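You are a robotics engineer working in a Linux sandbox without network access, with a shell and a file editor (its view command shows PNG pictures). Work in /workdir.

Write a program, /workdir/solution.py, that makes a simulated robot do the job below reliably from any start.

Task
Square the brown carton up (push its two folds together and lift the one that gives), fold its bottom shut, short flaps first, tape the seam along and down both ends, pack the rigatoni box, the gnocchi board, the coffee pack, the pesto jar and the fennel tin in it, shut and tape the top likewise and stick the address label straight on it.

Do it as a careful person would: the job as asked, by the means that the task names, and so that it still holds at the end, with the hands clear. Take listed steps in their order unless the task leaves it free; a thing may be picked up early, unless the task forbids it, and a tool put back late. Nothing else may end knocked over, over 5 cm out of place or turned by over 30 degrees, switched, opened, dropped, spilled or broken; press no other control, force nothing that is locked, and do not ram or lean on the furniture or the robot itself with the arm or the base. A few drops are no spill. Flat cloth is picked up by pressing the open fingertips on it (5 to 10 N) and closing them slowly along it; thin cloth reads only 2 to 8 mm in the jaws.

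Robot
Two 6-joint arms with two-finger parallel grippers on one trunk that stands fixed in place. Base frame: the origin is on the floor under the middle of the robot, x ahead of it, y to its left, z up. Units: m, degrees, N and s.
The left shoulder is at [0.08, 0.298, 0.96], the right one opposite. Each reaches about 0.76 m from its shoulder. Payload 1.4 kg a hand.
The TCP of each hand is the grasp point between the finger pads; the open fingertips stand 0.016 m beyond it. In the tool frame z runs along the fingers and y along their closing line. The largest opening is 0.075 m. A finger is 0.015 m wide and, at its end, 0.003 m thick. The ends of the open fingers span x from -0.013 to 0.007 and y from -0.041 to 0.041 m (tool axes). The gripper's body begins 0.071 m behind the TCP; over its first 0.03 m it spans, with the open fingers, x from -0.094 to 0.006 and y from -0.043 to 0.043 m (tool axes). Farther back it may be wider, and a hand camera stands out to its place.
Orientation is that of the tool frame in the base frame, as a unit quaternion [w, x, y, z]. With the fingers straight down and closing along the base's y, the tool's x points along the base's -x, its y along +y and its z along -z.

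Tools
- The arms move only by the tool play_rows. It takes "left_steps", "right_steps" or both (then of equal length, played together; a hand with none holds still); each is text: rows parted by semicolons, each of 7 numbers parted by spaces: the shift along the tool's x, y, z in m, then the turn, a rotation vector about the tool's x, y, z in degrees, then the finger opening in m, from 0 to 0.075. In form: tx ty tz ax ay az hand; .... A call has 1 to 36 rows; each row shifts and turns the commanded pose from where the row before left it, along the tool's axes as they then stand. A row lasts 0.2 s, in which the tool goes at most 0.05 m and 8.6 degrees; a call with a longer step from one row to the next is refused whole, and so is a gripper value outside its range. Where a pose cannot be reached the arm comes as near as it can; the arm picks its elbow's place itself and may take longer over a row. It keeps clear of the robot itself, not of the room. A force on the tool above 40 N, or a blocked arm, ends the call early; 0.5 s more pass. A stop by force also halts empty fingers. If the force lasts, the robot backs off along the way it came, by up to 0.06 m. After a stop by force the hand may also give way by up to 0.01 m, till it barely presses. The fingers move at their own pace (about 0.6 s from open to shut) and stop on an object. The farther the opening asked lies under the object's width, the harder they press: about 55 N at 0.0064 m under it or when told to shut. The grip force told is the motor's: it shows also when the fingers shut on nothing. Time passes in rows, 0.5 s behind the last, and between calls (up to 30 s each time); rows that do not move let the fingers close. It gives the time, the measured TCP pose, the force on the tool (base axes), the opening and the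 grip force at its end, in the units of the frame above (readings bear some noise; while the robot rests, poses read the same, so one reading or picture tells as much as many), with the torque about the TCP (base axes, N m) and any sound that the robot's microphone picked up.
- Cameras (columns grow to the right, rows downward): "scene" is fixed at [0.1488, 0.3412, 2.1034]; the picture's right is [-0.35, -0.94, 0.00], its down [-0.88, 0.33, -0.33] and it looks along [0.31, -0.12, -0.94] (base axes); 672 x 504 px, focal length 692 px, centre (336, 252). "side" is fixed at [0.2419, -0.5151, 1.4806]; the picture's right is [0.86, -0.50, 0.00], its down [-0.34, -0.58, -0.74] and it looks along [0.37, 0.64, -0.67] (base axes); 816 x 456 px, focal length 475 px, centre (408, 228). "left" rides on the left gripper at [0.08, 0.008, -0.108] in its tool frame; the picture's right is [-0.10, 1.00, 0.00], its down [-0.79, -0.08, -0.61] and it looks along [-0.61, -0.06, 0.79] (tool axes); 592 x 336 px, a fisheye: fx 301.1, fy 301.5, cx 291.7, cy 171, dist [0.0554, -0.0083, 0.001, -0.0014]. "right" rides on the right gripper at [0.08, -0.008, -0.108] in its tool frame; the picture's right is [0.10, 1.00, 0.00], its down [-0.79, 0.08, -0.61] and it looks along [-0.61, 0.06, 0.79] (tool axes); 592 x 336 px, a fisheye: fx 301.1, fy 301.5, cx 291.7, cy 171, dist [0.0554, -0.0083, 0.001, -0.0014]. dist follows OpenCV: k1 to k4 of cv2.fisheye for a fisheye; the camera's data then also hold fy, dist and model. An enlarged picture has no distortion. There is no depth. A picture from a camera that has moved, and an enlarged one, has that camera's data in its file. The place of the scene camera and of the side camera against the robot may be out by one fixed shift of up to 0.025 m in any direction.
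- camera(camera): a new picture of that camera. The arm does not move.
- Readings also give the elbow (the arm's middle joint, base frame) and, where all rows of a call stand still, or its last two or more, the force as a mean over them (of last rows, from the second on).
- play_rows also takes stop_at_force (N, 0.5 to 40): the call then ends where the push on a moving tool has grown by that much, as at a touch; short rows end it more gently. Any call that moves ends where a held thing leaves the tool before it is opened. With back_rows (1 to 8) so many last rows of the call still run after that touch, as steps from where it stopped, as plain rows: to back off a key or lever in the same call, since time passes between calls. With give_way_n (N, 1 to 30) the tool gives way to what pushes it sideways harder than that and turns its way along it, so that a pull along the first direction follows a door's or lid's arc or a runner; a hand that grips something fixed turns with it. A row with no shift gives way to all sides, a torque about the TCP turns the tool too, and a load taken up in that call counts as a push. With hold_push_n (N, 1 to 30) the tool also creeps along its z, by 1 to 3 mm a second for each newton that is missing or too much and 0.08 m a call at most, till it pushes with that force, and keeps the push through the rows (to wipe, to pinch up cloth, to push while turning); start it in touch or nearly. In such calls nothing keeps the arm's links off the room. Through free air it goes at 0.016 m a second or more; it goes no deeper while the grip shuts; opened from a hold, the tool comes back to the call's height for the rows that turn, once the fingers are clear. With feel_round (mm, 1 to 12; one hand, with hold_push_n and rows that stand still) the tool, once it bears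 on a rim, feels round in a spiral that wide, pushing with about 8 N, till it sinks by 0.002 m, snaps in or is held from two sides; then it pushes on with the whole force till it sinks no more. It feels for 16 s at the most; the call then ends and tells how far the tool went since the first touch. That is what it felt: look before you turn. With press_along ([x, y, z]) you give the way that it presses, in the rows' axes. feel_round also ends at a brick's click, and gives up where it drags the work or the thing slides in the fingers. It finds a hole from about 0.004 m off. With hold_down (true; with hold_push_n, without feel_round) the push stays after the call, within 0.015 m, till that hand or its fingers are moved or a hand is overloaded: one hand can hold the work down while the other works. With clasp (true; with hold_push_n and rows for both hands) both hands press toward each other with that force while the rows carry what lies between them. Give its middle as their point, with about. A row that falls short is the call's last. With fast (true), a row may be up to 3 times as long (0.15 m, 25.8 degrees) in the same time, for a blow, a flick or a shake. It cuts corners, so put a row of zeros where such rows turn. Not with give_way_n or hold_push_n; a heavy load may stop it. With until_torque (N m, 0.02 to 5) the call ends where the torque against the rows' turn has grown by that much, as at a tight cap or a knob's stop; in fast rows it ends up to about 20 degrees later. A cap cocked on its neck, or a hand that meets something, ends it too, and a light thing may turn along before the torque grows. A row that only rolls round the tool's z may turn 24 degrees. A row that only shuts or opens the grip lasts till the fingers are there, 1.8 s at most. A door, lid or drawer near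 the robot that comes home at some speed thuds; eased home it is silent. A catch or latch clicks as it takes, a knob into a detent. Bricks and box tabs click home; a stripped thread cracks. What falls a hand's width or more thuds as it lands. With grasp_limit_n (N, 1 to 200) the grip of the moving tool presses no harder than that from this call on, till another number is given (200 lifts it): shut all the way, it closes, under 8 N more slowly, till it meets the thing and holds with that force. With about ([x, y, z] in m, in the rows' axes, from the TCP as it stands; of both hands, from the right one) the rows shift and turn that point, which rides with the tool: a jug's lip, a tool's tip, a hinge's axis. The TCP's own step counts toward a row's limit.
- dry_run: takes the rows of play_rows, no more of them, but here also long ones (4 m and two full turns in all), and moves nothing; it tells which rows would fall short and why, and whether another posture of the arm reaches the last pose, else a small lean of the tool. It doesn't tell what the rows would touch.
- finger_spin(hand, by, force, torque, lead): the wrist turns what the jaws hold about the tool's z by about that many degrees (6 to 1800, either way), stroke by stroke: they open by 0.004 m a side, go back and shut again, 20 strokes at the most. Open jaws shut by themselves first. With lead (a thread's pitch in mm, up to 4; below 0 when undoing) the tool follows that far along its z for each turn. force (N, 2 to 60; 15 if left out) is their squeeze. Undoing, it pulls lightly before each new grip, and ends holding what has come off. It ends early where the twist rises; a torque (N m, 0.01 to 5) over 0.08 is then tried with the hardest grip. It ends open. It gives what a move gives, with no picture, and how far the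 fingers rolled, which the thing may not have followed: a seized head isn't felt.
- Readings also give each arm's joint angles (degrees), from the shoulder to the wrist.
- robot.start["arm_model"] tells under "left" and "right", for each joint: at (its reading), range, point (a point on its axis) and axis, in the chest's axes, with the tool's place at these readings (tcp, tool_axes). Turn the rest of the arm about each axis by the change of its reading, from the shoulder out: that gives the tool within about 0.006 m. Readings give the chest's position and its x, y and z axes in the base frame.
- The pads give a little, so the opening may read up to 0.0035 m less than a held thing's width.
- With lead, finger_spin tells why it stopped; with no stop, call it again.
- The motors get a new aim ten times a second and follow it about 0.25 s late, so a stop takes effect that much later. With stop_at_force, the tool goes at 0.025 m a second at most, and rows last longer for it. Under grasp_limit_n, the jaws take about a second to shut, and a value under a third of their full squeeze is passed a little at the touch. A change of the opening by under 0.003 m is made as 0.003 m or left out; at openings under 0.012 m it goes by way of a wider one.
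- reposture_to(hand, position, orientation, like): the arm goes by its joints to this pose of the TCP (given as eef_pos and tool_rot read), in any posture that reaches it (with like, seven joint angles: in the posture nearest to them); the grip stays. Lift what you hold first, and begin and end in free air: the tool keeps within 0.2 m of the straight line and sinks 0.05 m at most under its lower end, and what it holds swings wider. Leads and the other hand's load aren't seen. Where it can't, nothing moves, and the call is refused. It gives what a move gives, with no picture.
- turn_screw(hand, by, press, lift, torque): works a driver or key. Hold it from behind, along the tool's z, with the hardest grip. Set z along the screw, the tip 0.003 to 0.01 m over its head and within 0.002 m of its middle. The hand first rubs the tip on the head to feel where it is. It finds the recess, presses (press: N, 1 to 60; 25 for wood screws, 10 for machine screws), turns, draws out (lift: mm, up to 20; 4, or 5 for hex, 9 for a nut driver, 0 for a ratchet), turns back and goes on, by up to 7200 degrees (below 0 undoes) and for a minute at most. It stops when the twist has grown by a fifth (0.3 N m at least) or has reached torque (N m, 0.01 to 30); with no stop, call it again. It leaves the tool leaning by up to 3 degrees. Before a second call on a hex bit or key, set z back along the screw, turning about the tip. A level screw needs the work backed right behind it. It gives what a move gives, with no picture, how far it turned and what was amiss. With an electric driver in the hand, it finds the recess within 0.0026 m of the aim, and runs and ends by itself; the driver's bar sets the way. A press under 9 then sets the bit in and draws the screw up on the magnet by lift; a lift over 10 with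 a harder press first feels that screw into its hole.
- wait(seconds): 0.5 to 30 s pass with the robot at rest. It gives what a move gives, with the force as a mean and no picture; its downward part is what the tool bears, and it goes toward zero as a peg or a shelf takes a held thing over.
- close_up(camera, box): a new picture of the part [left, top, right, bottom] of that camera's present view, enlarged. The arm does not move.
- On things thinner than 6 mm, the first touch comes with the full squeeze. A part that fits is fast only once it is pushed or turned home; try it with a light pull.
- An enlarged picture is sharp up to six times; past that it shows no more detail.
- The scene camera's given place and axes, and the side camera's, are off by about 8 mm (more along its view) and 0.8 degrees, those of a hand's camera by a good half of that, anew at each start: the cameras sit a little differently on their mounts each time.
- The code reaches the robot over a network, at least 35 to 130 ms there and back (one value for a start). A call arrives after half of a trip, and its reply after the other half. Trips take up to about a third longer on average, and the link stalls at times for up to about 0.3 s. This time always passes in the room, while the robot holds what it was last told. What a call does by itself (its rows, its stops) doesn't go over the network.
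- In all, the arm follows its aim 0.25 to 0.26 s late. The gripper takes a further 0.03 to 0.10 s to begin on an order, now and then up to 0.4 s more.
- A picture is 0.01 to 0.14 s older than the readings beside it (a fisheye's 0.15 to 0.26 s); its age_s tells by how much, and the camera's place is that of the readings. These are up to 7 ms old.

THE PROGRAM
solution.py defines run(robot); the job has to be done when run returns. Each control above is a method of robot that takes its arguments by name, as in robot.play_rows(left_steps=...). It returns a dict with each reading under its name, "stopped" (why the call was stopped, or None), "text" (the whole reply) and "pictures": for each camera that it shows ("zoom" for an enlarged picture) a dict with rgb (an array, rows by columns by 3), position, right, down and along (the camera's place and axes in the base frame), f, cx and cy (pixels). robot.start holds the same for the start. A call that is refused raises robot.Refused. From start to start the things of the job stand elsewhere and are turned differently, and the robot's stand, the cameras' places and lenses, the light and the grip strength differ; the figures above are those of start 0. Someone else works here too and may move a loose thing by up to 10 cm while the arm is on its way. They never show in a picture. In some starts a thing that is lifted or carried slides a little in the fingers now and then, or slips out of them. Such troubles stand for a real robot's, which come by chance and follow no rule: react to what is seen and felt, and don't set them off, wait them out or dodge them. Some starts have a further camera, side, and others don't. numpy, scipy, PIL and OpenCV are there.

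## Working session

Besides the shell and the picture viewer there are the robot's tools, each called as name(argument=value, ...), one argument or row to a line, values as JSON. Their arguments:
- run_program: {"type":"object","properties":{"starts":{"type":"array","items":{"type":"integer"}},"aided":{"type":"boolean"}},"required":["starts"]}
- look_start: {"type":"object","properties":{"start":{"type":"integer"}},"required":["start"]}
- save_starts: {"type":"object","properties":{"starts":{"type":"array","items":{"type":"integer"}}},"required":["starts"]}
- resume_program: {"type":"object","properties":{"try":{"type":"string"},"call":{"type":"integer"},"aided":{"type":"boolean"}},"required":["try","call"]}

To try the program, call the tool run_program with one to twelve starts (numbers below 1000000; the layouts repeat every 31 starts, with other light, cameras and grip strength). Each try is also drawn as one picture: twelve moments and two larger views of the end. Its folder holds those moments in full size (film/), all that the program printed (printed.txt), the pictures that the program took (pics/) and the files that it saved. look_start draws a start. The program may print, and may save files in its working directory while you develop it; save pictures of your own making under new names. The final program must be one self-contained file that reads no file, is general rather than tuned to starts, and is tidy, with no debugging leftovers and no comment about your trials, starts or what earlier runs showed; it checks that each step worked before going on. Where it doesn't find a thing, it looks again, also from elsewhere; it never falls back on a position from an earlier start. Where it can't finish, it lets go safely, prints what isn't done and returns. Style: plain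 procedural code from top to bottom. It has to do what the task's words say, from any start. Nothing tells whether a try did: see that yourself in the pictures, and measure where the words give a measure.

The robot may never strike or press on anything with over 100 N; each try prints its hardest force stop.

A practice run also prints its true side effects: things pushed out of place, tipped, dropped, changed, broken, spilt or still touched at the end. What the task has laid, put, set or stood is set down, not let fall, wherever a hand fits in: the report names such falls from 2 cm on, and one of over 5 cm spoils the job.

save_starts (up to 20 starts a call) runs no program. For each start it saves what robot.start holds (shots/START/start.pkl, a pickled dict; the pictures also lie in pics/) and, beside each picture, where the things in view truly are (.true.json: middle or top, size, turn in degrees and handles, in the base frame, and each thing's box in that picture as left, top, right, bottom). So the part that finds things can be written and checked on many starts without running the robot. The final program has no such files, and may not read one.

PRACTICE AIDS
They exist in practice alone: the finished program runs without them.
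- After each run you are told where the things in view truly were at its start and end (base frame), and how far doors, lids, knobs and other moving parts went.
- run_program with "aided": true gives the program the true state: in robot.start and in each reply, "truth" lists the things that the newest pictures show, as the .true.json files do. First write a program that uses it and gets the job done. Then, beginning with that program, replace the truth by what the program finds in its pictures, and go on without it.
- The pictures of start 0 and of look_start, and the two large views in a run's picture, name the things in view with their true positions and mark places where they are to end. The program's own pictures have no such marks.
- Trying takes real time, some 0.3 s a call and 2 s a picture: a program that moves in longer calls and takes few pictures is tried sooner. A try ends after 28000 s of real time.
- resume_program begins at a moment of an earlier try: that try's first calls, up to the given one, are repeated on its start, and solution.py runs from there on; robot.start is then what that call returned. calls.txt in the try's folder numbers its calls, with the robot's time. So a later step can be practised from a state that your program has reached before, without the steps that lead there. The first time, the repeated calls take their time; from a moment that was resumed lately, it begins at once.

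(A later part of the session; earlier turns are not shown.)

```bash
cd /workdir; cat job.py | sed -n 330,640p
```

```text
def stand_on_flaps(box):
    """Stands the squared carton on its top flaps, with its bottom up."""
    hold = (0, 0.03 - WALL / 2)
    for _ in range(3):
        if strain(tipping(box, hold), loose_blocks()) > 4:
            box = bring_carton(box, free_spot(lying((0.43, -0.05), 0), lambda at: tipping(at, hold)))
        goal = free_spot(standing((0.42, -0.04), 0), folding, (0, -10, 10))
        tried(tip_over, box, goal, hold)
        box = locate(goal, lying(on(goal, 0.03, 0, 0), heading(goal.F)), box).box
        if not is_lying(box):
            return box
    raise Unfinished("the carton does not stand")


def turn_upright(box):
    """Turns the carton onto its taped bottom, a quarter turn at a time."""
    first, second = (-0.03, -0.006 - WALL / 2), (0, 0.035 - WALL / 2)
    for _ in range(5):
        if is_lying(box):
            goal = packing_spot()
            tried(tip_over, box, goal, second)
            box = locate(goal, lying(on(goal, 0.03, 0, 0), heading(goal.F), lower=SHUT), box).box
        else:
            if strain(tipping(box, first), loose_blocks()) > 4:
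                box = bring_carton(box, free_spot(standing((0.44, -0.08), 0, SHUT), lambda at: tipping(at, first) + holding(at)))
            goal = free_spot(lying((0.44, -0.08), 0, lower=SHUT), lambda at: tipping(at, second))
            tried(tip_over, box, Box(on(goal, 0, 0, -WALL), goal.F @ ry(180)), first)
            box = locate(goal, standing(on(goal, 0, 0, -0.02), heading(goal.F), lower=SHUT), box).box
        if box.lower == SHUT and not is_lying(box):
            return bring_carton(box, packing_spot())
    raise Unfinished("the carton does not get onto its bottom")


def on_short_flap(box, hand, angle, newtons=0.0, off=0.0):
    """The open fingers on the outside of a short flap, pushing square to it."""
    s, radius = SIDE[hand], ramp(angle, [30, 75], [0.06, 0.05])
    along, up = HALF_LONG - radius * sin(angle) + (0.007 + off) * cos(angle), radius * cos(angle) + 0.003 * sin(angle) - 0.0035
    return tip(on(box, 0, s * along, up), box.F @ tool(-90 * s, ramp(angle, [60, 120], [32, 20])), 0.06,
               newtons * box.F @ vec(0, -s * cos(angle), -sin(angle)))


def on_short_flaps(box, angle, newtons=0.0, off=0.0):
    return {h: on_short_flap(box, h, angle, newtons, off) for h in SIDE}


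def astride(box, lean, gap, up, along=0.085, down=0.0):
    """Both hands astride the ends of the far long flap, with their inner fingertips over the short flaps."""
    L = box.F @ ry(-lean)
    return {h: tip(on(box, HALF_WIDE - 0.037 - 0.2 * max(up, 0), s * along, up) + (gap / 2 + 0.0015) * L @ X,
                   L @ tool(-90 * s, 60), gap, -down * Z) for h, s in SIDE.items()}


def on_long_flap(box, hand, angle, radius, along, off=0.0, push=ZERO):
    """The shut left fingers on the outside of the near flap, or the inner one of the open right fingers on the far flap.

    When that flap is flat, the outer finger stands behind the far wall."""
    s = SIDE[hand]
    across = HALF_WIDE - radius * sin(angle) + (0.006 + off) * cos(angle)
    point = on(box, -s * across, along, radius * cos(angle) + (0.004 + off) * sin(angle))
    if hand == "left":
        return tip(point, box.F @ ry(-15) @ tool(-90, 45), 0, box.F @ push)
    R = box.F @ ry(-15) @ tool(90, 45, 42)
    return Way(point - R @ INNER_FINGER, R, 0.075, box.F @ push)


def fold_short_flaps(box):
    """Bends both short flaps in at once, step by step as they give, and on past flat so that they lose their spring."""
    travel(on_short_flaps(box, 0, 0, 0.05))
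    play(both([on_short_flaps(box, 0, 0, 0.015), on_short_flaps(box, 5, 3)]), step=0.015)
    for _ in range(14):
        left, right = ((contact(h) - box.c) @ box.F for h in SIDE)
        angle = np.degrees(np.arctan2(HALF_LONG + 0.006 - (left[1] - right[1]) / 2, (left[2] + right[2]) / 2 + 0.001))
        push = np.mean([effort(h) @ unit(on_short_flap(box, h, angle, 1).push) for h in SIDE])
        if angle > 108:
            break
        play(both([on_short_flaps(box, min(angle + 14, 120), np.clip(push, 3, 14))]), step=0.008)
    else:
        raise Stopped("the short flaps do not go down")
    peek('bent')
    play(both([on_short_flaps(box, a, ramp(a, [60, 105], [0, 3])) for a in range(105, -1, -15)]), step=0.025)


def lean_far_flap(box):
    """Holds the short flaps down and bends the far flap over them, so that it keeps them down."""
    play(both([astride(box, 25, 0.075, 0.075, 0.18), astride(box, 15, 0.075, 0.05, 0.14)]))
    play(both([astride(box, 15, 0.075, 0.035, 0.105), astride(box, 15, 0.075, 0.018, 0.09, 3),
               astride(box, 15, 0.075, -0.006, down=9)]), step=0.01, rest=1)
    peek('in')
    play(both([astride(box, lean, gap, ramp(lean, [15, 72], [-0.006, 0.002]), down=9)
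               for lean, gap in ((30, 0.07), (45, 0.06), (60, 0.045), (66, 0.033), (70, 0.022), (72, 0.0125))]),
         step=0.006, swing=4, rest=2)
    peek('lean')
    call("wait", seconds=8)
    play(both([astride(box, 70, 0.025, 0.002, down=7), astride(box, 64, 0.045, 0.001, down=5),
               astride(box, 55, 0.075, 0.0, down=3), astride(box, 50, 0.075, 0.014)]), step=0.006, swing=4, rest=1)
    peek('open')
    play(both([astride(box, 50, 0.075, 0.018, 0.14), astride(box, 45, 0.075, 0.06, 0.2)]), step=0.02)
    peek('out')


def flap_way(box, hand, angle, newtons=0.0, off=0.0):
    push = newtons * vec(SIDE[hand] * cos(angle), 0, -sin(angle))
    along = ramp(angle, [30, 90], [-0.015, 0.015]) if hand == "left" else -0.005
    return on_long_flap(box, hand, angle, ramp(angle, [30, 80], [0.068, 0.052]), along, off, push)


def press_long_flap(box, hand, backing):
    """Bends a long flap flat, always pushing square to it, while the other hand holds the carton at its waypoint."""
    s, other = SIDE[hand], OTHER[hand]
    for _ in range(14):
        held = box._replace(c=on(box, ((contact(other) - contact(other, backing)) @ box.F)[0], 0, 0))
        across, _, up = (contact(hand) - held.c) @ box.F
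        angle = np.degrees(np.arctan2(HALF_WIDE + s * across + 0.004, up - 0.004))
        normal = box.F @ vec(s * cos(angle + 5), 0, -sin(angle + 5))
        push = np.clip(effort(hand) @ normal, 3, 14) * normal
        if angle > 83:
            break
        play({hand: [flap_way(held, hand, min(angle + 14, 90))._replace(push=push)],
              other: [backing._replace(push=backing.push - 0.8 * push * vec(1, 1, 0))]}, step=0.008)
    play({hand: [flap_way(box, hand, 90, 18)], other: [backing]}, step=0.01, rest=1)


def fold_long_flaps(box):
    """Presses the far flap flat while the left hand backs the carton, then the near flap."""
    S.point["right"] = INNER_FINGER
    play({"left": [on_long_flap(box, "left", 0, 0.06, 0.17, 0.03)] + [on_long_flap(box, "left", 0, 0.012, 0, off) for off in (0.025, 0.001)],
          "right": [on_long_flap(box, "right", 30, 0.08, -0.15, 0.035)] + [flap_way(box, "right", 30, 0, off) for off in (0.03, 0.005)]})
    press_long_flap(box, "right", S.cmd["left"])
    peek('far')
    backing = on_long_flap(box, "right", 90, 0.062, -0.005, 0, vec(0, 0, -18))
    play({"left": [on_long_flap(box, "left", 0, 0.012, 0, 0.015), flap_way(box, "left", 0, 0, 0.015), flap_way(box, "left", 0)],
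          "right": [S.cmd["right"], backing]})
    press_long_flap(box, "left", backing)
    peek('near')
    call("wait", seconds=8)
    play(both([{h: flap_way(box, h, *at) for h in SIDE} for at in ((88, 8), (72, 4), (55, 0), (45, 0, 0.015))]
              + [{h: on_long_flap(box, h, 45, 0.08, 0.17 * s, 0.04) for h, s in SIDE.items()}]), step=0.02)
    S.point["right"] = TIP
    peek('free')


def folding(box):
    return [astride(box, 15, 0.075, 0.035, 0.105), astride(box, 72, 0.0125, 0.002), {h: flap_way(box, h, 90) for h in SIDE},
            {"left": on_long_flap(box, "left", 0, 0.012, 0), "right": flap_way(box, "right", 30)}, on_short_flaps(box, 120)]


def fold_flaps(box):
    """Folds the upper flaps in, the short ones first. The long ones spring back part of the way."""
    box, far = bring_carton(box, free_spot(standing((0.42, -0.04 - 0.02 * bool(S.packed)), 0, lower=box.lower), folding, (0, -10, 10))), 0
    for _ in range(3):
        if far > 18 or tried(fold_short_flaps, box) and tried(lean_far_flap, box):
            tried(fold_long_flaps, box)
        _, box, (_, near, far, *_) = locate(*(box._replace(upper=upper) for upper in (SPRUNG, (5, 40, 88, 88), (5, 5, 25, 25))))
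        if min(near, far) > 35:
            return box._replace(upper=SPRUNG)
    raise Unfinished("the flaps do not stay folded")


GUN_GRASP = tool(180, -20)


def at_handle(yaw, hand_yaw, up=0.0, grip=None):
    """The right hand at the handle of the gun, as it lies when turned to that yaw about its roll."""
    return Way(vec(*S.gun.p[:2], TABLE + 0.029 + up) + rz(yaw) @ (HANDLE - HUB), rz(hand_yaw) @ GUN_GRASP, grip)


def gun_yaw_in_reach():
    yaw = S.gun.yaw
    while solve_arm("right", *at_handle(yaw, yaw)[:2])[0][5] - S.errors["right"][5] > 113 and yaw < S.gun.yaw + 40:
        yaw += 1
    return yaw


def fetch_gun():
    """Swings the handle round to where the wrist can take it, grips it and lifts the gun."""
    S.gun = find_gun(True)
    yaw, held = S.gun.yaw, gun_yaw_in_reach()
    travel({"right": at_handle(yaw, held - 3, 0.14, 0.07)}, rest=1)
    seen = find_handle(snap("right"), S.gun.p)
    log('handle %.2f' % seen.score, ((seen.p - S.gun.p) @ rz(yaw) * 1000 + vec(128, 24, 0))[:2].round(0), wrap(seen.yaw - yaw))
    play({"right": [at_handle(yaw, held - 3, up) for up in (0.05, 0)]}, rest=1)
    play({"right": [at_handle((yaw + held) / 2, held, 0, 0.05), at_handle(held, held, 0, 0.035), at_handle(held, held, 0, 0)]},
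         step=0.008, rest=4, grasp_limit_n=200)
    if not 0.018 < width("right") < 0.027:
        raise Stopped("the gun's handle is not in the jaws")
    S.point["right"] = S.roller = -GUN_GRASP.T @ HANDLE
    S.sources["right"] = S.cmd["right"]
    S.load["right"] = (4.8, S.point["right"] + GUN_GRASP.T @ GUN_MASS)
    play({"right": [at_handle(held, held, 0.05)]}, step=0.012)
    play({"right": [at_handle(held, held, 0.24)]})


def return_gun():
    yaw, held = S.gun.yaw, gun_yaw_in_reach()
    play({"right": swing_path("right", at_handle(held, held, 0.24)) + [at_handle(held, held, 0.04)]}, step=0.02, swing=5)
    play({"right": [at_handle(held, held)]}, step=0.008, rest=1)
    unload("right")
    play({"right": [at_handle(held, held, 0, 0.03), at_handle((yaw + held) / 2, held, 0, 0.04),
                    at_handle(yaw - 4, held - 3, 0, 0.05), at_handle(yaw, held - 3, 0, 0.07)]}, step=0.008, rest=1)
    play({"right": [at_handle(yaw, held - 3, 0.05), at_handle(yaw, held, 0.22)]})


def gun_way(box, along, up, slope, forward=0.0, down=0.0):
    """The roller's middle over the seam, with the handle raised by slope from the way that the tape is laid."""
    nose = box.F @ vec(0, -cos(slope), -sin(slope))
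    axle = -box.F @ X
    R = np.column_stack([nose, np.cross(axle, nose), axle]) @ GUN_GRASP
    return Way(on(box, 0, along, up) - R @ S.roller, R, None, box.F @ vec(0, forward, -down))


def across_seam(box, up, grip, newtons=0.0):
    return tip(on(box, 0, 0.085, up), box.F @ tool(-90, 40), grip, -newtons * Z)


def beside_seam(box, up, newtons=0.0, forward=0.0):
    return tip(on(box, 0.064, 0, up), tool(-95, 65), 0, box.F @ vec(0, forward, -newtons))


def roller_along(box):
    return ((contact("right") - box.c) @ box.F)[1]


def hold_flaps(box):
    travel({"left": across_seam(box, 0.1, 0.07)})
    play({"left": [across_seam(box, 0.06, 0.07)]})
    play({"left": [across_seam(box, 0.04, 0.07), across_seam(box, 0.02, 0.06, 10), across_seam(box, 0.003, 0.045, 20)]}, step=0.01, rest=2)


def taping(box):
    return [{"left": across_seam(box, 0.003, 0.045)}, {"left": beside_seam(box, 0.004)}] + [
        {"right": gun_way(box, *at)} for at in ((-0.155, 0.02, 95), (-0.155, -0.058, 98), (0.14, 0.012, 42), (0.14, -0.055, 42))]


def lay_tape(box):
    """Rolls the tape up the right wall, along the seam and down the left wall, and cuts it."""
    end, top = HALF_LONG + ROLLER, ROLLER + 0.0016
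    hold_flaps(box)
    play({"right": swing_path("right", gun_way(box, -end - 0.02, top + 0.03, 92))}, step=0.03, swing=6)
    play({"right": [gun_way(box, -end - 0.02, -0.058, 98)]}, step=0.015)
    peek('ready')
    play({"right": [gun_way(box, -end, -0.058, 98), gun_way(box, -end, -0.058, 98, 8)]}, step=0.008, rest=1)
    S.into = box.F @ Y
    guide("right", [gun_way(box, roller_along(box), up, 98, 8) for up in (-0.05, -0.028, -0.011)], step=0.008)
    peek('wall')
    edge = roller_along(box)
    log('edge %.0f' % (1000 * (edge + end)))
    box = box._replace(c=on(box, 0, edge + end, 0))
    for up in np.arange(0.002, 0.04, 0.006):
        play({"right": [gun_way(box, -end + 0.003, up - 0.004, 98, 3), gun_way(box, -end + 0.012, up, 98, 3)]}, step=0.006)
        log('up %.0f %.0f' % (1000 * up, 1000 * (roller_along(box) + end)))
        if roller_along(box) > 0.02 - end:
            break
    else:
        raise Stopped("the roller does not get over the rim")
    play({"right": [gun_way(box, -0.098, max(up, top), 98, 1)]}, step=0.008)
    guide("right", [gun_way(box, along, top, 98, 0, 8) for along in (-0.094, -0.07)], step=0.012, rest=1)
    sunk = np.clip(on(box, 0, 0, top)[2] - contact("right")[2], -0.014, 0.014)
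    log('sunk %.0f' % (1000 * sunk))
    S.point["right"] = S.roller = S.roller - sunk * GUN_GRASP.T @ X
    guide("right", [gun_way(box, along, top, 98, 0, 8) for along in (-0.03, 0.015)], step=0.012)
    peek('half')
    play({"left": [across_seam(box, 0.003, 0.045), across_seam(box, 0.04, 0.045), drawn_back(across_seam(box, 0.05, 0), 0.06),
                   beside_seam(box, 0.08)._replace(p=beside_seam(box, 0.08).p + 0.18 * Y)]}, step=0.025)
    guide("right", [gun_way(box, along, top, slope, 0, 8) for along, slope in
                    ((0.04, 85), (0.065, 70), (0.088, 55), (0.108, 43))], step=0.012, swing=5)
    peek('top')
    play({"left": [beside_seam(box, 0.04), beside_seam(box, 0.012)]})
    play({"left": [beside_seam(box, 0.004), beside_seam(box, 0.004, 25)]}, step=0.01)
    play({"right": [gun_way(box, 0.11, top + 0.001, 42, 1), gun_way(box, end + 0.007, top - 0.002, 42, 1),
                    gun_way(box, end + 0.007, -0.011, 42, 0, 1)]}, step=0.006, rest=1)
    peek('over')
    play({"left": [beside_seam(box, 0.004, 25, 3)], "right": [gun_way(box, end, -0.012, 42, -6, 1)]}, step=0.007, rest=1)
    log('far wall %.0f' % (1000 * (roller_along(box) - end)))
    S.into = -box.F @ Y
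    guide("right", [gun_way(box, roller_along(box), up, 42, -6) for up in (-0.02, -0.04, -0.054)], step=0.008)
    peek('down')
    cut_tape(box)


def cut_tape(box):
    """Tips the gun till its blade is heard to go through the tape, and takes both hands off the carton."""
    S.snapped, wall = False, roller_along(box)
    for off, up, slope, push in ((0.002, -0.056, 52, 4), (0.004, -0.058, 58, 2), (0.008, -0.06, 64, 0), (0.014, -0.062, 70, 0),
                                 (0.035, -0.07, 70, 0), (0.06, -0.075, 70, 0)):
        play({"right": [gun_way(box, wall + off, up, slope, -push)]}, step=0.006, swing=4, rest=1)
        if S.snapped:
            break
    else:
        raise Stopped("the tape is not cut")
    log('cut', slope, '%.0f' % (1000 * (wall - HALF_LONG - ROLLER)))
    play({"right": [gun_way(box, wall + max(off, 0.04), up + 0.01, 42), gun_way(box, wall + 0.05, 0.05, 50)]}, step=0.015)
    play({"left": [beside_seam(box, 0.004), beside_seam(box, 0.05), raised(drawn_back(beside_seam(box, 0.05), 0.15), 0.05)]})
    play({"right": [gun_way(box, 0.05, 0.1, 70)]})


def tape_seam(box):
    """Tapes the upper seam and puts the gun back. The tape holds if the flaps then stay flat."""
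    for _ in range(3):
        box = bring_carton(box, free_spot(standing((0.42, -0.12), 50, SPRUNG, box.lower), lambda at: taping(at) + holding(at), (0, 4)))
        mark('turn%d' % bool(S.packed))
        laid = tried(fetch_gun) and tried(lay_tape, box)
        if laid:
            tried(return_gun)
        box = locate(box._replace(upper=SHUT), box).box
        inspect(box, 'tape%d' % bool(S.packed))
        if box.upper == SHUT:
            return box
    raise Unfinished("the tape does not hold the flaps")
```

```bash
cd /workdir; cat pack.py
```

```text
Grasp = namedtuple("Grasp", "tilt offset twist lean", defaults=(0.0, 0.0, 0.0))


def is_long(name):
    return len(GOODS[name].size) > 1


def grasp_height(name, grasp):
    """How high above the foot of one of the goods the TCP goes."""
    return max(0.6 * GOODS[name].height, 0.016 * cos(grasp.tilt) + 0.0075 * abs(sin(grasp.tilt)) + 0.04 * abs(sin(grasp.lean)))


def round_good(name, at, grasp, back=0.0):
    """The open hand round one of the goods, or drawn back from there. The fingers are tilted toward its yaw."""
    R = rz(at.yaw + grasp.twist) @ rx(grasp.lean) @ ry(-grasp.tilt) @ DOWN
    return Way(vec(*at.p[:2], TABLE + grasp_height(name, grasp)) + grasp.offset * rz(at.yaw) @ X - back * R @ Z, R, 0.075)


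def packing_grasp(name):
    return Grasp(0, 0.02) if is_long(name) else Grasp(35)


def fetching_grasps(name):
    """Grasps for the left hand, each with a cost for how awkward it is."""
    length, low = GOODS[name].size[0], GOODS[name].height < 0.02
    tilts = (-30, -15, 0, 15, 30, 40, 44 if low else 50)
    if not is_long(name):
        return [(0.1 * abs(tilt - 20), Grasp(tilt)) for tilt in tilts] + [(6, Grasp(50, -0.01))]
    return [(0.1 * abs(tilt - 10) + 10 * abs(part) + 0.2 * abs(twist) + 0.25 * abs(lean), Grasp(tilt, part * length, twist, lean))
            for tilt in tilts for part in (0, -0.2, 0.2, -0.36) for twist in (0, 10, -10, 20, -20)
            for lean in ((0, 8, -8) if low else (0, 10, -10, 20, -20))]


def hindrance(hand, name, at, grasp):
    blocks = [*S.around, *room_blocks()[2:], *loose_blocks(name)]
    return strain([{hand: round_good(name, at, grasp, back)} for back in (0, 0.07)], blocks)


def best_grasp(hand, name, at, grasps):
    """Gives what hinders the best grasp, the thing with the yaw along which it is taken, and that grasp."""
    outward = bearing(at.p - vec(0.06, 0.3 * SIDE[hand], 0))
    yaws = (at.yaw, at.yaw + 180) if is_long(name) else outward + np.arange(-120, 121, 20)
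    at, grasp = cheapest([(cost + 0.02 * abs(wrap(yaw - outward)), (at._replace(yaw=yaw), grasp)) for yaw in yaws for cost, grasp in grasps],
                         lambda choice: 2 * hindrance(hand, name, *choice))[1]
    return hindrance(hand, name, at, grasp), at, grasp


def handover_spot(box, name, at, grasp):
    """A free place beside the carton where the left hand can set the thing down and the right hand can take it."""
    def extra(spot):
        cost = hindrance("left", name, spot, grasp) + 1000 * max(0, 0.01 + GOODS[name].size[0] / 2 - gaps(spot.p, S.around + loose_blocks(name)))
        return cost if cost > 5 else cost + sum(best_grasp("right", name, spot._replace(p=spot.p + slip), [(0, packing_grasp(name))])[0]
                                                for slip in (vec(0.008, 0.008, 0), vec(0, -0.008, 0)))

    spots = [Find(vec(x, box.c[1] + HALF_LONG + y, at.p[2]), yaw, 0) for x in np.arange(max(0.3, S.edge + 0.065), 0.55, 0.025)
             for y in np.arange(0.09, 0.22, 0.02) for yaw in range(-160, 121, 20)]
    return cheapest([(20 * np.linalg.norm(spot.p - vec(0.38, 0.05, at.p[2])) + 0.02 * abs(spot.yaw + 20), spot) for spot in spots], extra)[1]


def in_slot(box, name, far, level, up=0.0, grip=None):
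    """The right hand with one of the goods in the carton: long ones on the right, round ones on the left, in two rows."""
    grasp, lean = packing_grasp(name), 20 * far
    height = CARD + level + grasp_height(name, grasp) * cos(lean) + 0.026 * sin(lean)
    return Way(on(box, 0.037 if far else -0.021, -0.006 if is_long(name) else 0.066, height - WALL + up),
               box.F @ ry(-lean) @ tool(90, grasp.tilt), grip)


def packing(box):
    return [{"right": in_slot(box, name, far, 0, up)} for name in ("coffee pack", "pesto jar") for far in (0, 1) for up in (0, 0.22)]


def packing_spot():
    return free_spot(standing((0.43, -0.17), 0, lower=SHUT), lambda at: packing(at) + holding(at))


def next_slot(name):
    """Whether it goes into the far row, and on what level. The board shares a row with one of the other long things."""
    before = [other for other in S.packed if is_long(other) == is_long(name)]
    if len(before) == 2 or before == ["gnocchi board"]:
        return len(before) == 1, 0 if before[0] == "gnocchi board" and len(before) == 2 else GOODS[before[-1]].height
    return not before, 0


def find_goods(names):
    """Looks for the goods on the table: with the scene camera, also with the arms turned aside, then with the left hand's."""
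    def allowed(P):
        return on_table(P) & (gaps(P, S.around) > 0.01)

    known, missing = dict(S.goods), list(names)
    for turn in (0, 55, None):
        if turn is not None:
            go_to_rest(turn)
            pic = snap("scene")
        for name in list(missing):
            if turn is None:
                pic = look_at("left", known[name].p if name in known else vec(0.45, 0.25, TABLE), 0.36, (-60, -30, 0), S.around)
            for near, half in [(known[name].p, 0.12)] * (name in known) + [((0.48, 0.12), (0.29, 0.43))]:
                found = find_good(pic, name, near, half, allowed=allowed)
                if found.score > 1.3:
                    S.goods[name] = found
                    missing.remove(name)
                    break
        if not missing:
            break
    widen_bounds()
    log('goods', *[v for v in [versus(n, S.goods[n], 1) for n in names if n not in missing] if v], *missing)
    return [name for name in names if name not in missing]


def take_good(hand, name, at, grasp):
    """Goes to one of the goods, makes sure that it still lies there, and grips it."""
    over = round_good(name, at, grasp, 0.07)
    travel({hand: raised(over, max(0.03, (1.0 if hand == "right" else 0.92) - over.p[2]))})
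    play({hand: [over]}, rest=1)
    seen = find_good(snap(hand), name, at.p, 0.03)
    log(hand[0], name[:3], '%.1f/%.0f' % (seen.score, 1000 * np.linalg.norm(seen.p - at.p)))
    if (seen.score < 0.8 or np.linalg.norm(seen.p - at.p) > 0.014) and np.linalg.norm(at.p - S.doubted) > 0.005:
        S.doubted = at.p
        raise Stopped("the %s is not where it was seen" % name)
    play({hand: [round_good(name, at, grasp)]}, step=0.012, rest=1)
    if pose(hand)[0][2] > S.cmd[hand].p[2] + 0.01:
        raise Stopped("the fingers did not get round the " + name)
    play({hand: [S.cmd[hand]._replace(grip=0)]}, rest=1, grasp_limit_n=18)
    if width(hand) < 0.03:
        raise Stopped("the %s is not in the jaws" % name)
    S.load[hand], S.sources[hand] = (1.0, ZERO), S.cmd[hand]


def let_go(hand, opening):
    unload(hand)
    play({hand: [S.cmd[hand]._replace(grip=opening)]}, rest=2, grasp_limit_n=200)


def hand_over(box, name, at, grasp):
    """The left hand brings one of the goods to where the right hand can take it."""
    level = grasp._replace(twist=0, lean=0)
    spot = handover_spot(box, name, at, level)
    take_good("left", name, at, grasp)
    start, end = S.cmd["left"], round_good(name, spot, level)._replace(grip=0)
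    play({"left": [raised(start, 0.03)]}, step=0.015)
    blocks, path = loose_blocks(name), swing_path("left", raised(end, 0.03))
    if blocks and any(leeway("left", way, blocks) < 0.01 or gaps(way.p * vec(1, 1, 0) + TABLE * Z, blocks) < 0.11 for way in path[:-1]):
        path = [raised(way, 0.05) for way in [S.cmd["left"], *path]]
    play({"left": path + [raised(end, 0.015)]}, step=0.025, swing=6)
    play({"left": [raised(end, -0.003)]}, step=0.008, rest=1)
    S.goods[name] = spot
    let_go("left", 0.075)
    play({"left": [drawn_back(S.cmd["left"], 0.05), raised(drawn_back(S.cmd["left"], 0.06), 0.12)]})


def hooking(name, at, pulled=0.0, up=0.0):
    """The shut left fingers, leaning over the far edge of one of the goods."""
    outward = bearing(at.p - vec(0.06, 0.3, 0))
    across = rz(at.yaw) @ Y * np.sign(cos(at.yaw + 90 - outward))
    along = -rz(at.yaw) @ X * np.sign(cos(at.yaw - outward))
    edge = at.p + 0.026 * across + 0.015 * along if is_long(name) else at.p + 0.026 * rz(outward) @ X
    return tip(edge + (0.014 - pulled) * rz(outward) @ X + (up - 0.003) * Z, tool(outward, 50), 0)


def draw_nearer(name):
    at = S.goods[name]
    travel({"left": hooking(name, at, 0.05, 0.12)})
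    play({"left": [hooking(name, at, 0, 0.03)]})
    play({"left": [hooking(name, at), hooking(name, at, 0.08)]}, step=0.01)
    peek('hooked', c=at.p, half=0.2)
    play({"left": [hooking(name, at, 0.07, 0.02), hooking(name, at, 0.1, 0.15)]})
    S.goods[name] = at._replace(p=at.p - 0.06 * unit((at.p - vec(0.06, 0.3, 0)) * vec(1, 1, 0)))


def stow(box, name, at, grasp):
    """The right hand takes one of the goods and sets it down in the carton."""
    take_good("right", name, at, grasp)
    far, level = next_slot(name)
    start, high = S.cmd["right"], box.c[2] + FLAP + 0.055
    end = in_slot(box, name, far, level)
    play({"right": [raised(start, 0.02)]}, step=0.012)
    play({"right": [raised(start, high - start.p[2])]})
    play({"right": swing_path("right", raised(end, high - end.p[2]))}, step=0.025, swing=6, rest=1)
    play({"right": [raised(end, 0.03)]}, step=0.018)
    play({"right": [raised(end, -0.002)]}, step=0.008, rest=1)
    log('in', ((pose("right")[0] - end.p) * 1000).round(0))
    if pose("right")[0][2] > end.p[2] + 0.02:
        raise Stopped("the %s did not get down into the carton" % name)
    S.packed.append(name)
    del S.goods[name]
    let_go("right", GOODS[name].size[-1] + 0.012)
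    play({"right": [raised(end, 0.05), raised(end, high - end.p[2])]}, step=0.02)


def lies_inside(box, name):
    pic = snap("scene", box.c, 0.2)
    return max(find_good(pic, name, box.c, (0.07, 0.1), TABLE + level).score for level in (CARD, 0.04)) > 1.1


def pack_goods(box):
    """Packs the goods, the nearest first. Each move begins with a new look."""
    errands = dict.fromkeys(GOODS, 0)
    while len(S.packed) < len(GOODS):
        names = [name for name in GOODS if name not in S.packed]
        seen = find_goods(names)
        go_to_rest()
        for name in names:
            if errands[name] and name not in seen and lies_inside(box, name):
                S.packed.append(name)
                del S.goods[name]
        if len(S.packed) == len(GOODS):
            break
        seen = need([name for name in seen if errands[name] < 8], "not packed: " + ", ".join(names))
        again = fit_carton([snap("scene", middle_of(box), 0.25)], box)
        if again.support < 0.4 or np.linalg.norm(again.box.c - box.c) > 0.007 or abs(heading(again.box.F) - heading(box.F)) > 2.5:
            box = locate(box).box
            box = bring_carton(box, packing_spot())
            go_to_rest()
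        board_waits = not any(map(is_long, S.packed)) and not errands["gnocchi board"]
        seen.sort(key=lambda name: np.linalg.norm(S.goods[name].p - vec(0.06, 0.3, 0)) + 0.3 * (name == "gnocchi board" and board_waits))
        plans = {name: best_grasp("right", name, S.goods[name], [(0, packing_grasp(name))]) for name in seen}
        name = next((name for name in seen if plans[name][0] < 3 and not (name == "gnocchi board" and board_waits)), None)
        if name:
            tried(stow, box, name, *plans[name][1:])
        else:
            plans = {name: best_grasp("left", name, S.goods[name], fetching_grasps(name)) for name in seen}
            name = min(seen, key=lambda name: max(3, plans[name][0]))
            log('plan', name[:3], '%.0f' % plans[name][0]) if plans[name][0] > 1 else None
            if plans[name][0] > 6 and errands[name] < 3 and strain([{"left": hooking(name, S.goods[name])}]) < 25:
                tried(draw_nearer, name)
            else:
                tried(hand_over, box, name, *plans[name][1:])
        errands[name] += 1
    return locate(box).box


def at_label(at, dip, back=0.0, up=0.0, grip=0.03):
    """The right hand, lying flat, with the near end of the label between its fingertips."""
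    return tip(at.p - (0.045 + back) * rz(at.yaw) @ X + up * Z, tool(at.yaw, 90 - dip, 90), grip)


def label_place(box):
    return Find(on(box, 0.043, 0, CARD), heading(box.F) + 90, 0)


def on_label(box, along, up=0.0, newtons=0.0, across=0.0, grip=0.0):
    return tip(on(box, 0.043 + across, along, CARD + 0.004 + up), box.F @ tool(0, 42), grip, -newtons * Z)


def fetching_label():
    dip = next((dip for dip in range(5, 40, 5) if to_spare("right", at_label(S.label, dip, 0.03)) > 2), 40)
    return [at_label(S.label, dip + 20, 0.07, 0.1), at_label(S.label, dip + 5, 0.04), at_label(S.label, dip),
            at_label(S.label, dip + 5, 0.03, 0.012, None), at_label(S.label, dip + 15, 0.08, 0.1, None)]


def labelling(box):
    return [{"right": at_label(label_place(box), 18, 0, 0.009, 0)}, {"right": at_label(label_place(box), 22, 0.04, 0.02, 0)},
            {"left": on_label(box, 0.04)}, {"left": on_label(box, -0.05)}, *holding(box)]


def in_the_way(box):
    """How many millimetres of room the shut carton takes from the hand that fetches the label."""
    shut = [block(box.c, heading(box.F), 2 * HALF_WIDE, 2 * HALF_LONG, box.c[2])]
    return 1000 * max(0, 0.025 - min(leeway("right", way, shut) for way in fetching_label()))


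def look_for_label():
    """Finds the label on its feeder: roughly with the scene camera, then with the right hand's."""
    go_to_rest()
    found = find_label(snap("scene"), (0.65, -0.3), (0.22, 0.22), LABEL_LEVEL)
    near = found.p if found.score > 1.2 else S.label.p if S.label else vec(S.edge + 0.45, -0.27, LABEL_LEVEL)
    for shift in (0, 0.1, -0.1):
        found = find_label(look_at("right", near + shift * Y, 0.27, (-30, 0, 30), S.around), near + shift * Y, 0.12, LABEL_LEVEL)
        log('label', versus('address label', found))
        if found.score > 1.3:
            return found
    raise Unfinished("the label was not found")


def take_label():
    high, before, there, off, away = fetching_label()
    travel({"right": high})
    play({"right": [before]}, step=0.02, rest=1)
    play({"right": [there]}, step=0.008, rest=1)
    play({"right": [there._replace(grip=0)]}, rest=3, grasp_limit_n=200)
    log('label w', width("right"))
    peek('pinch', c=S.label.p, half=0.2)
    if width("right") > 0.002:
        play({"right": [there, before]}, step=0.012)
        raise Stopped("the jaws have caught the label's feeder")
    play({"right": [off, away]}, step=0.01, rest=1)
    left = find_label(snap("scene", S.label.p, 0.15), S.label.p, 0.01, LABEL_LEVEL)
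    log('left %.2f' % left.score)
    peek('taken', c=S.label.p, half=0.25)
    if left.score > 1.5:
        raise Stopped("the label is still on its feeder")


def stick_label(box):
    """Lays the label's far end on the flap, lowers the rest, and presses it on with the left hand."""
    at = label_place(box)
    play({"right": swing_path("right", at_label(at, 18, -0.02, 0.11, None)), "left": swing_path("left", on_label(box, 0.12, 0.1))}, step=0.02, swing=5, rest=2)
    peek('label0', c=at.p, half=0.2)
    play({"right": [at_label(at, 18, 0.102 * (cos(slope) - 1), 0.102 * sin(slope), None) for slope in (42, 32, 22, 12, 5)]}, step=0.008, rest=1)
    peek('label1', c=at.p, half=0.2)
    play({"left": [on_label(box, 0.035, 0.03), on_label(box, 0.035, 0.01)]})
    play({"left": [on_label(box, 0.035), on_label(box, 0.035, 0, 8)]}, step=0.008, rest=1)
    play({"left": [on_label(box, 0.005, 0, 8)]}, step=0.01)
    peek('label2', c=at.p, half=0.2)
    play({"right": [at_label(at, 18, 0, 0.011, 0.008), at_label(at, 20, 0.03, 0.012, 0.008)]}, step=0.006, rest=1)
    peek('label3', c=at.p, half=0.2)
    play({"right": [at_label(at, 35, 0.1, 0.08, 0.008)]})
    play({"left": [on_label(box, -0.05, 0, 8), on_label(box, -0.05, 0.015)]}, step=0.01)
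    for across in (0.026, -0.026):
        play({"left": [on_label(box, 0, 0.015, 0, across, 0.075), on_label(box, 0, 0, 0, across, 0.075),
                       on_label(box, 0, 0, 12, across, 0.075), on_label(box, 0, 0.015, 0, across, 0.075)]}, step=0.012)
    play({"left": [on_label(box, 0, 0.12, grip=0.075)]})


def put_label_on(box):
    for _ in range(3):
        S.label = look_for_label()
        box = bring_carton(locate(box).box, free_spot(standing((0.48, -0.02), -48, SHUT, SHUT), labelling, (0, -6, 6), in_the_way))
        mark('label')
        if tried(take_label):
            tried(stick_label, box)
            break
    go_to_rest()
    at = label_place(box)
    found = find_label(snap("scene", at.p, 0.15), at.p, 0.05, at.p[2])
    log('stuck %.2f' % found.score, ((found.p - at.p) @ box.F * 1000).round(0), '%.1f' % wrap(found.yaw - at.yaw))
    inspect(box, 'end')
    need(found.score > 1.2 and abs(wrap(2 * (found.yaw - at.yaw))) < 20, "the label is not seen straight on the carton")


def run(robot):
    begin(robot)
    steps = [("squaring the carton up", square_up), ("standing it bottom up", stand_on_flaps), ("folding the bottom", fold_flaps),
             ("taping the bottom", tape_seam), ("turning it over", turn_upright), ("packing", pack_goods),
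             ("folding the top", fold_flaps), ("taping the top", tape_seam), ("sticking the label on", put_label_on)]
    try:
        box = study_carton()
        survey(box)
        while steps:
            S.box = box
            mark('s%d' % (9 - len(steps)))
            box = steps[0][1](box)
            del steps[0]
    except (Unfinished, Stopped, robot.Refused) as why:
        print("Not done (%s): %s." % (why, ", ".join(name for name, _ in steps)))
        log(*[f.name for f in traceback.extract_tb(why.__traceback__)][1:5])
        with suppress(robot.Refused):
            back_off()
    with suppress(Stopped, robot.Refused):
        go_to_rest()
```

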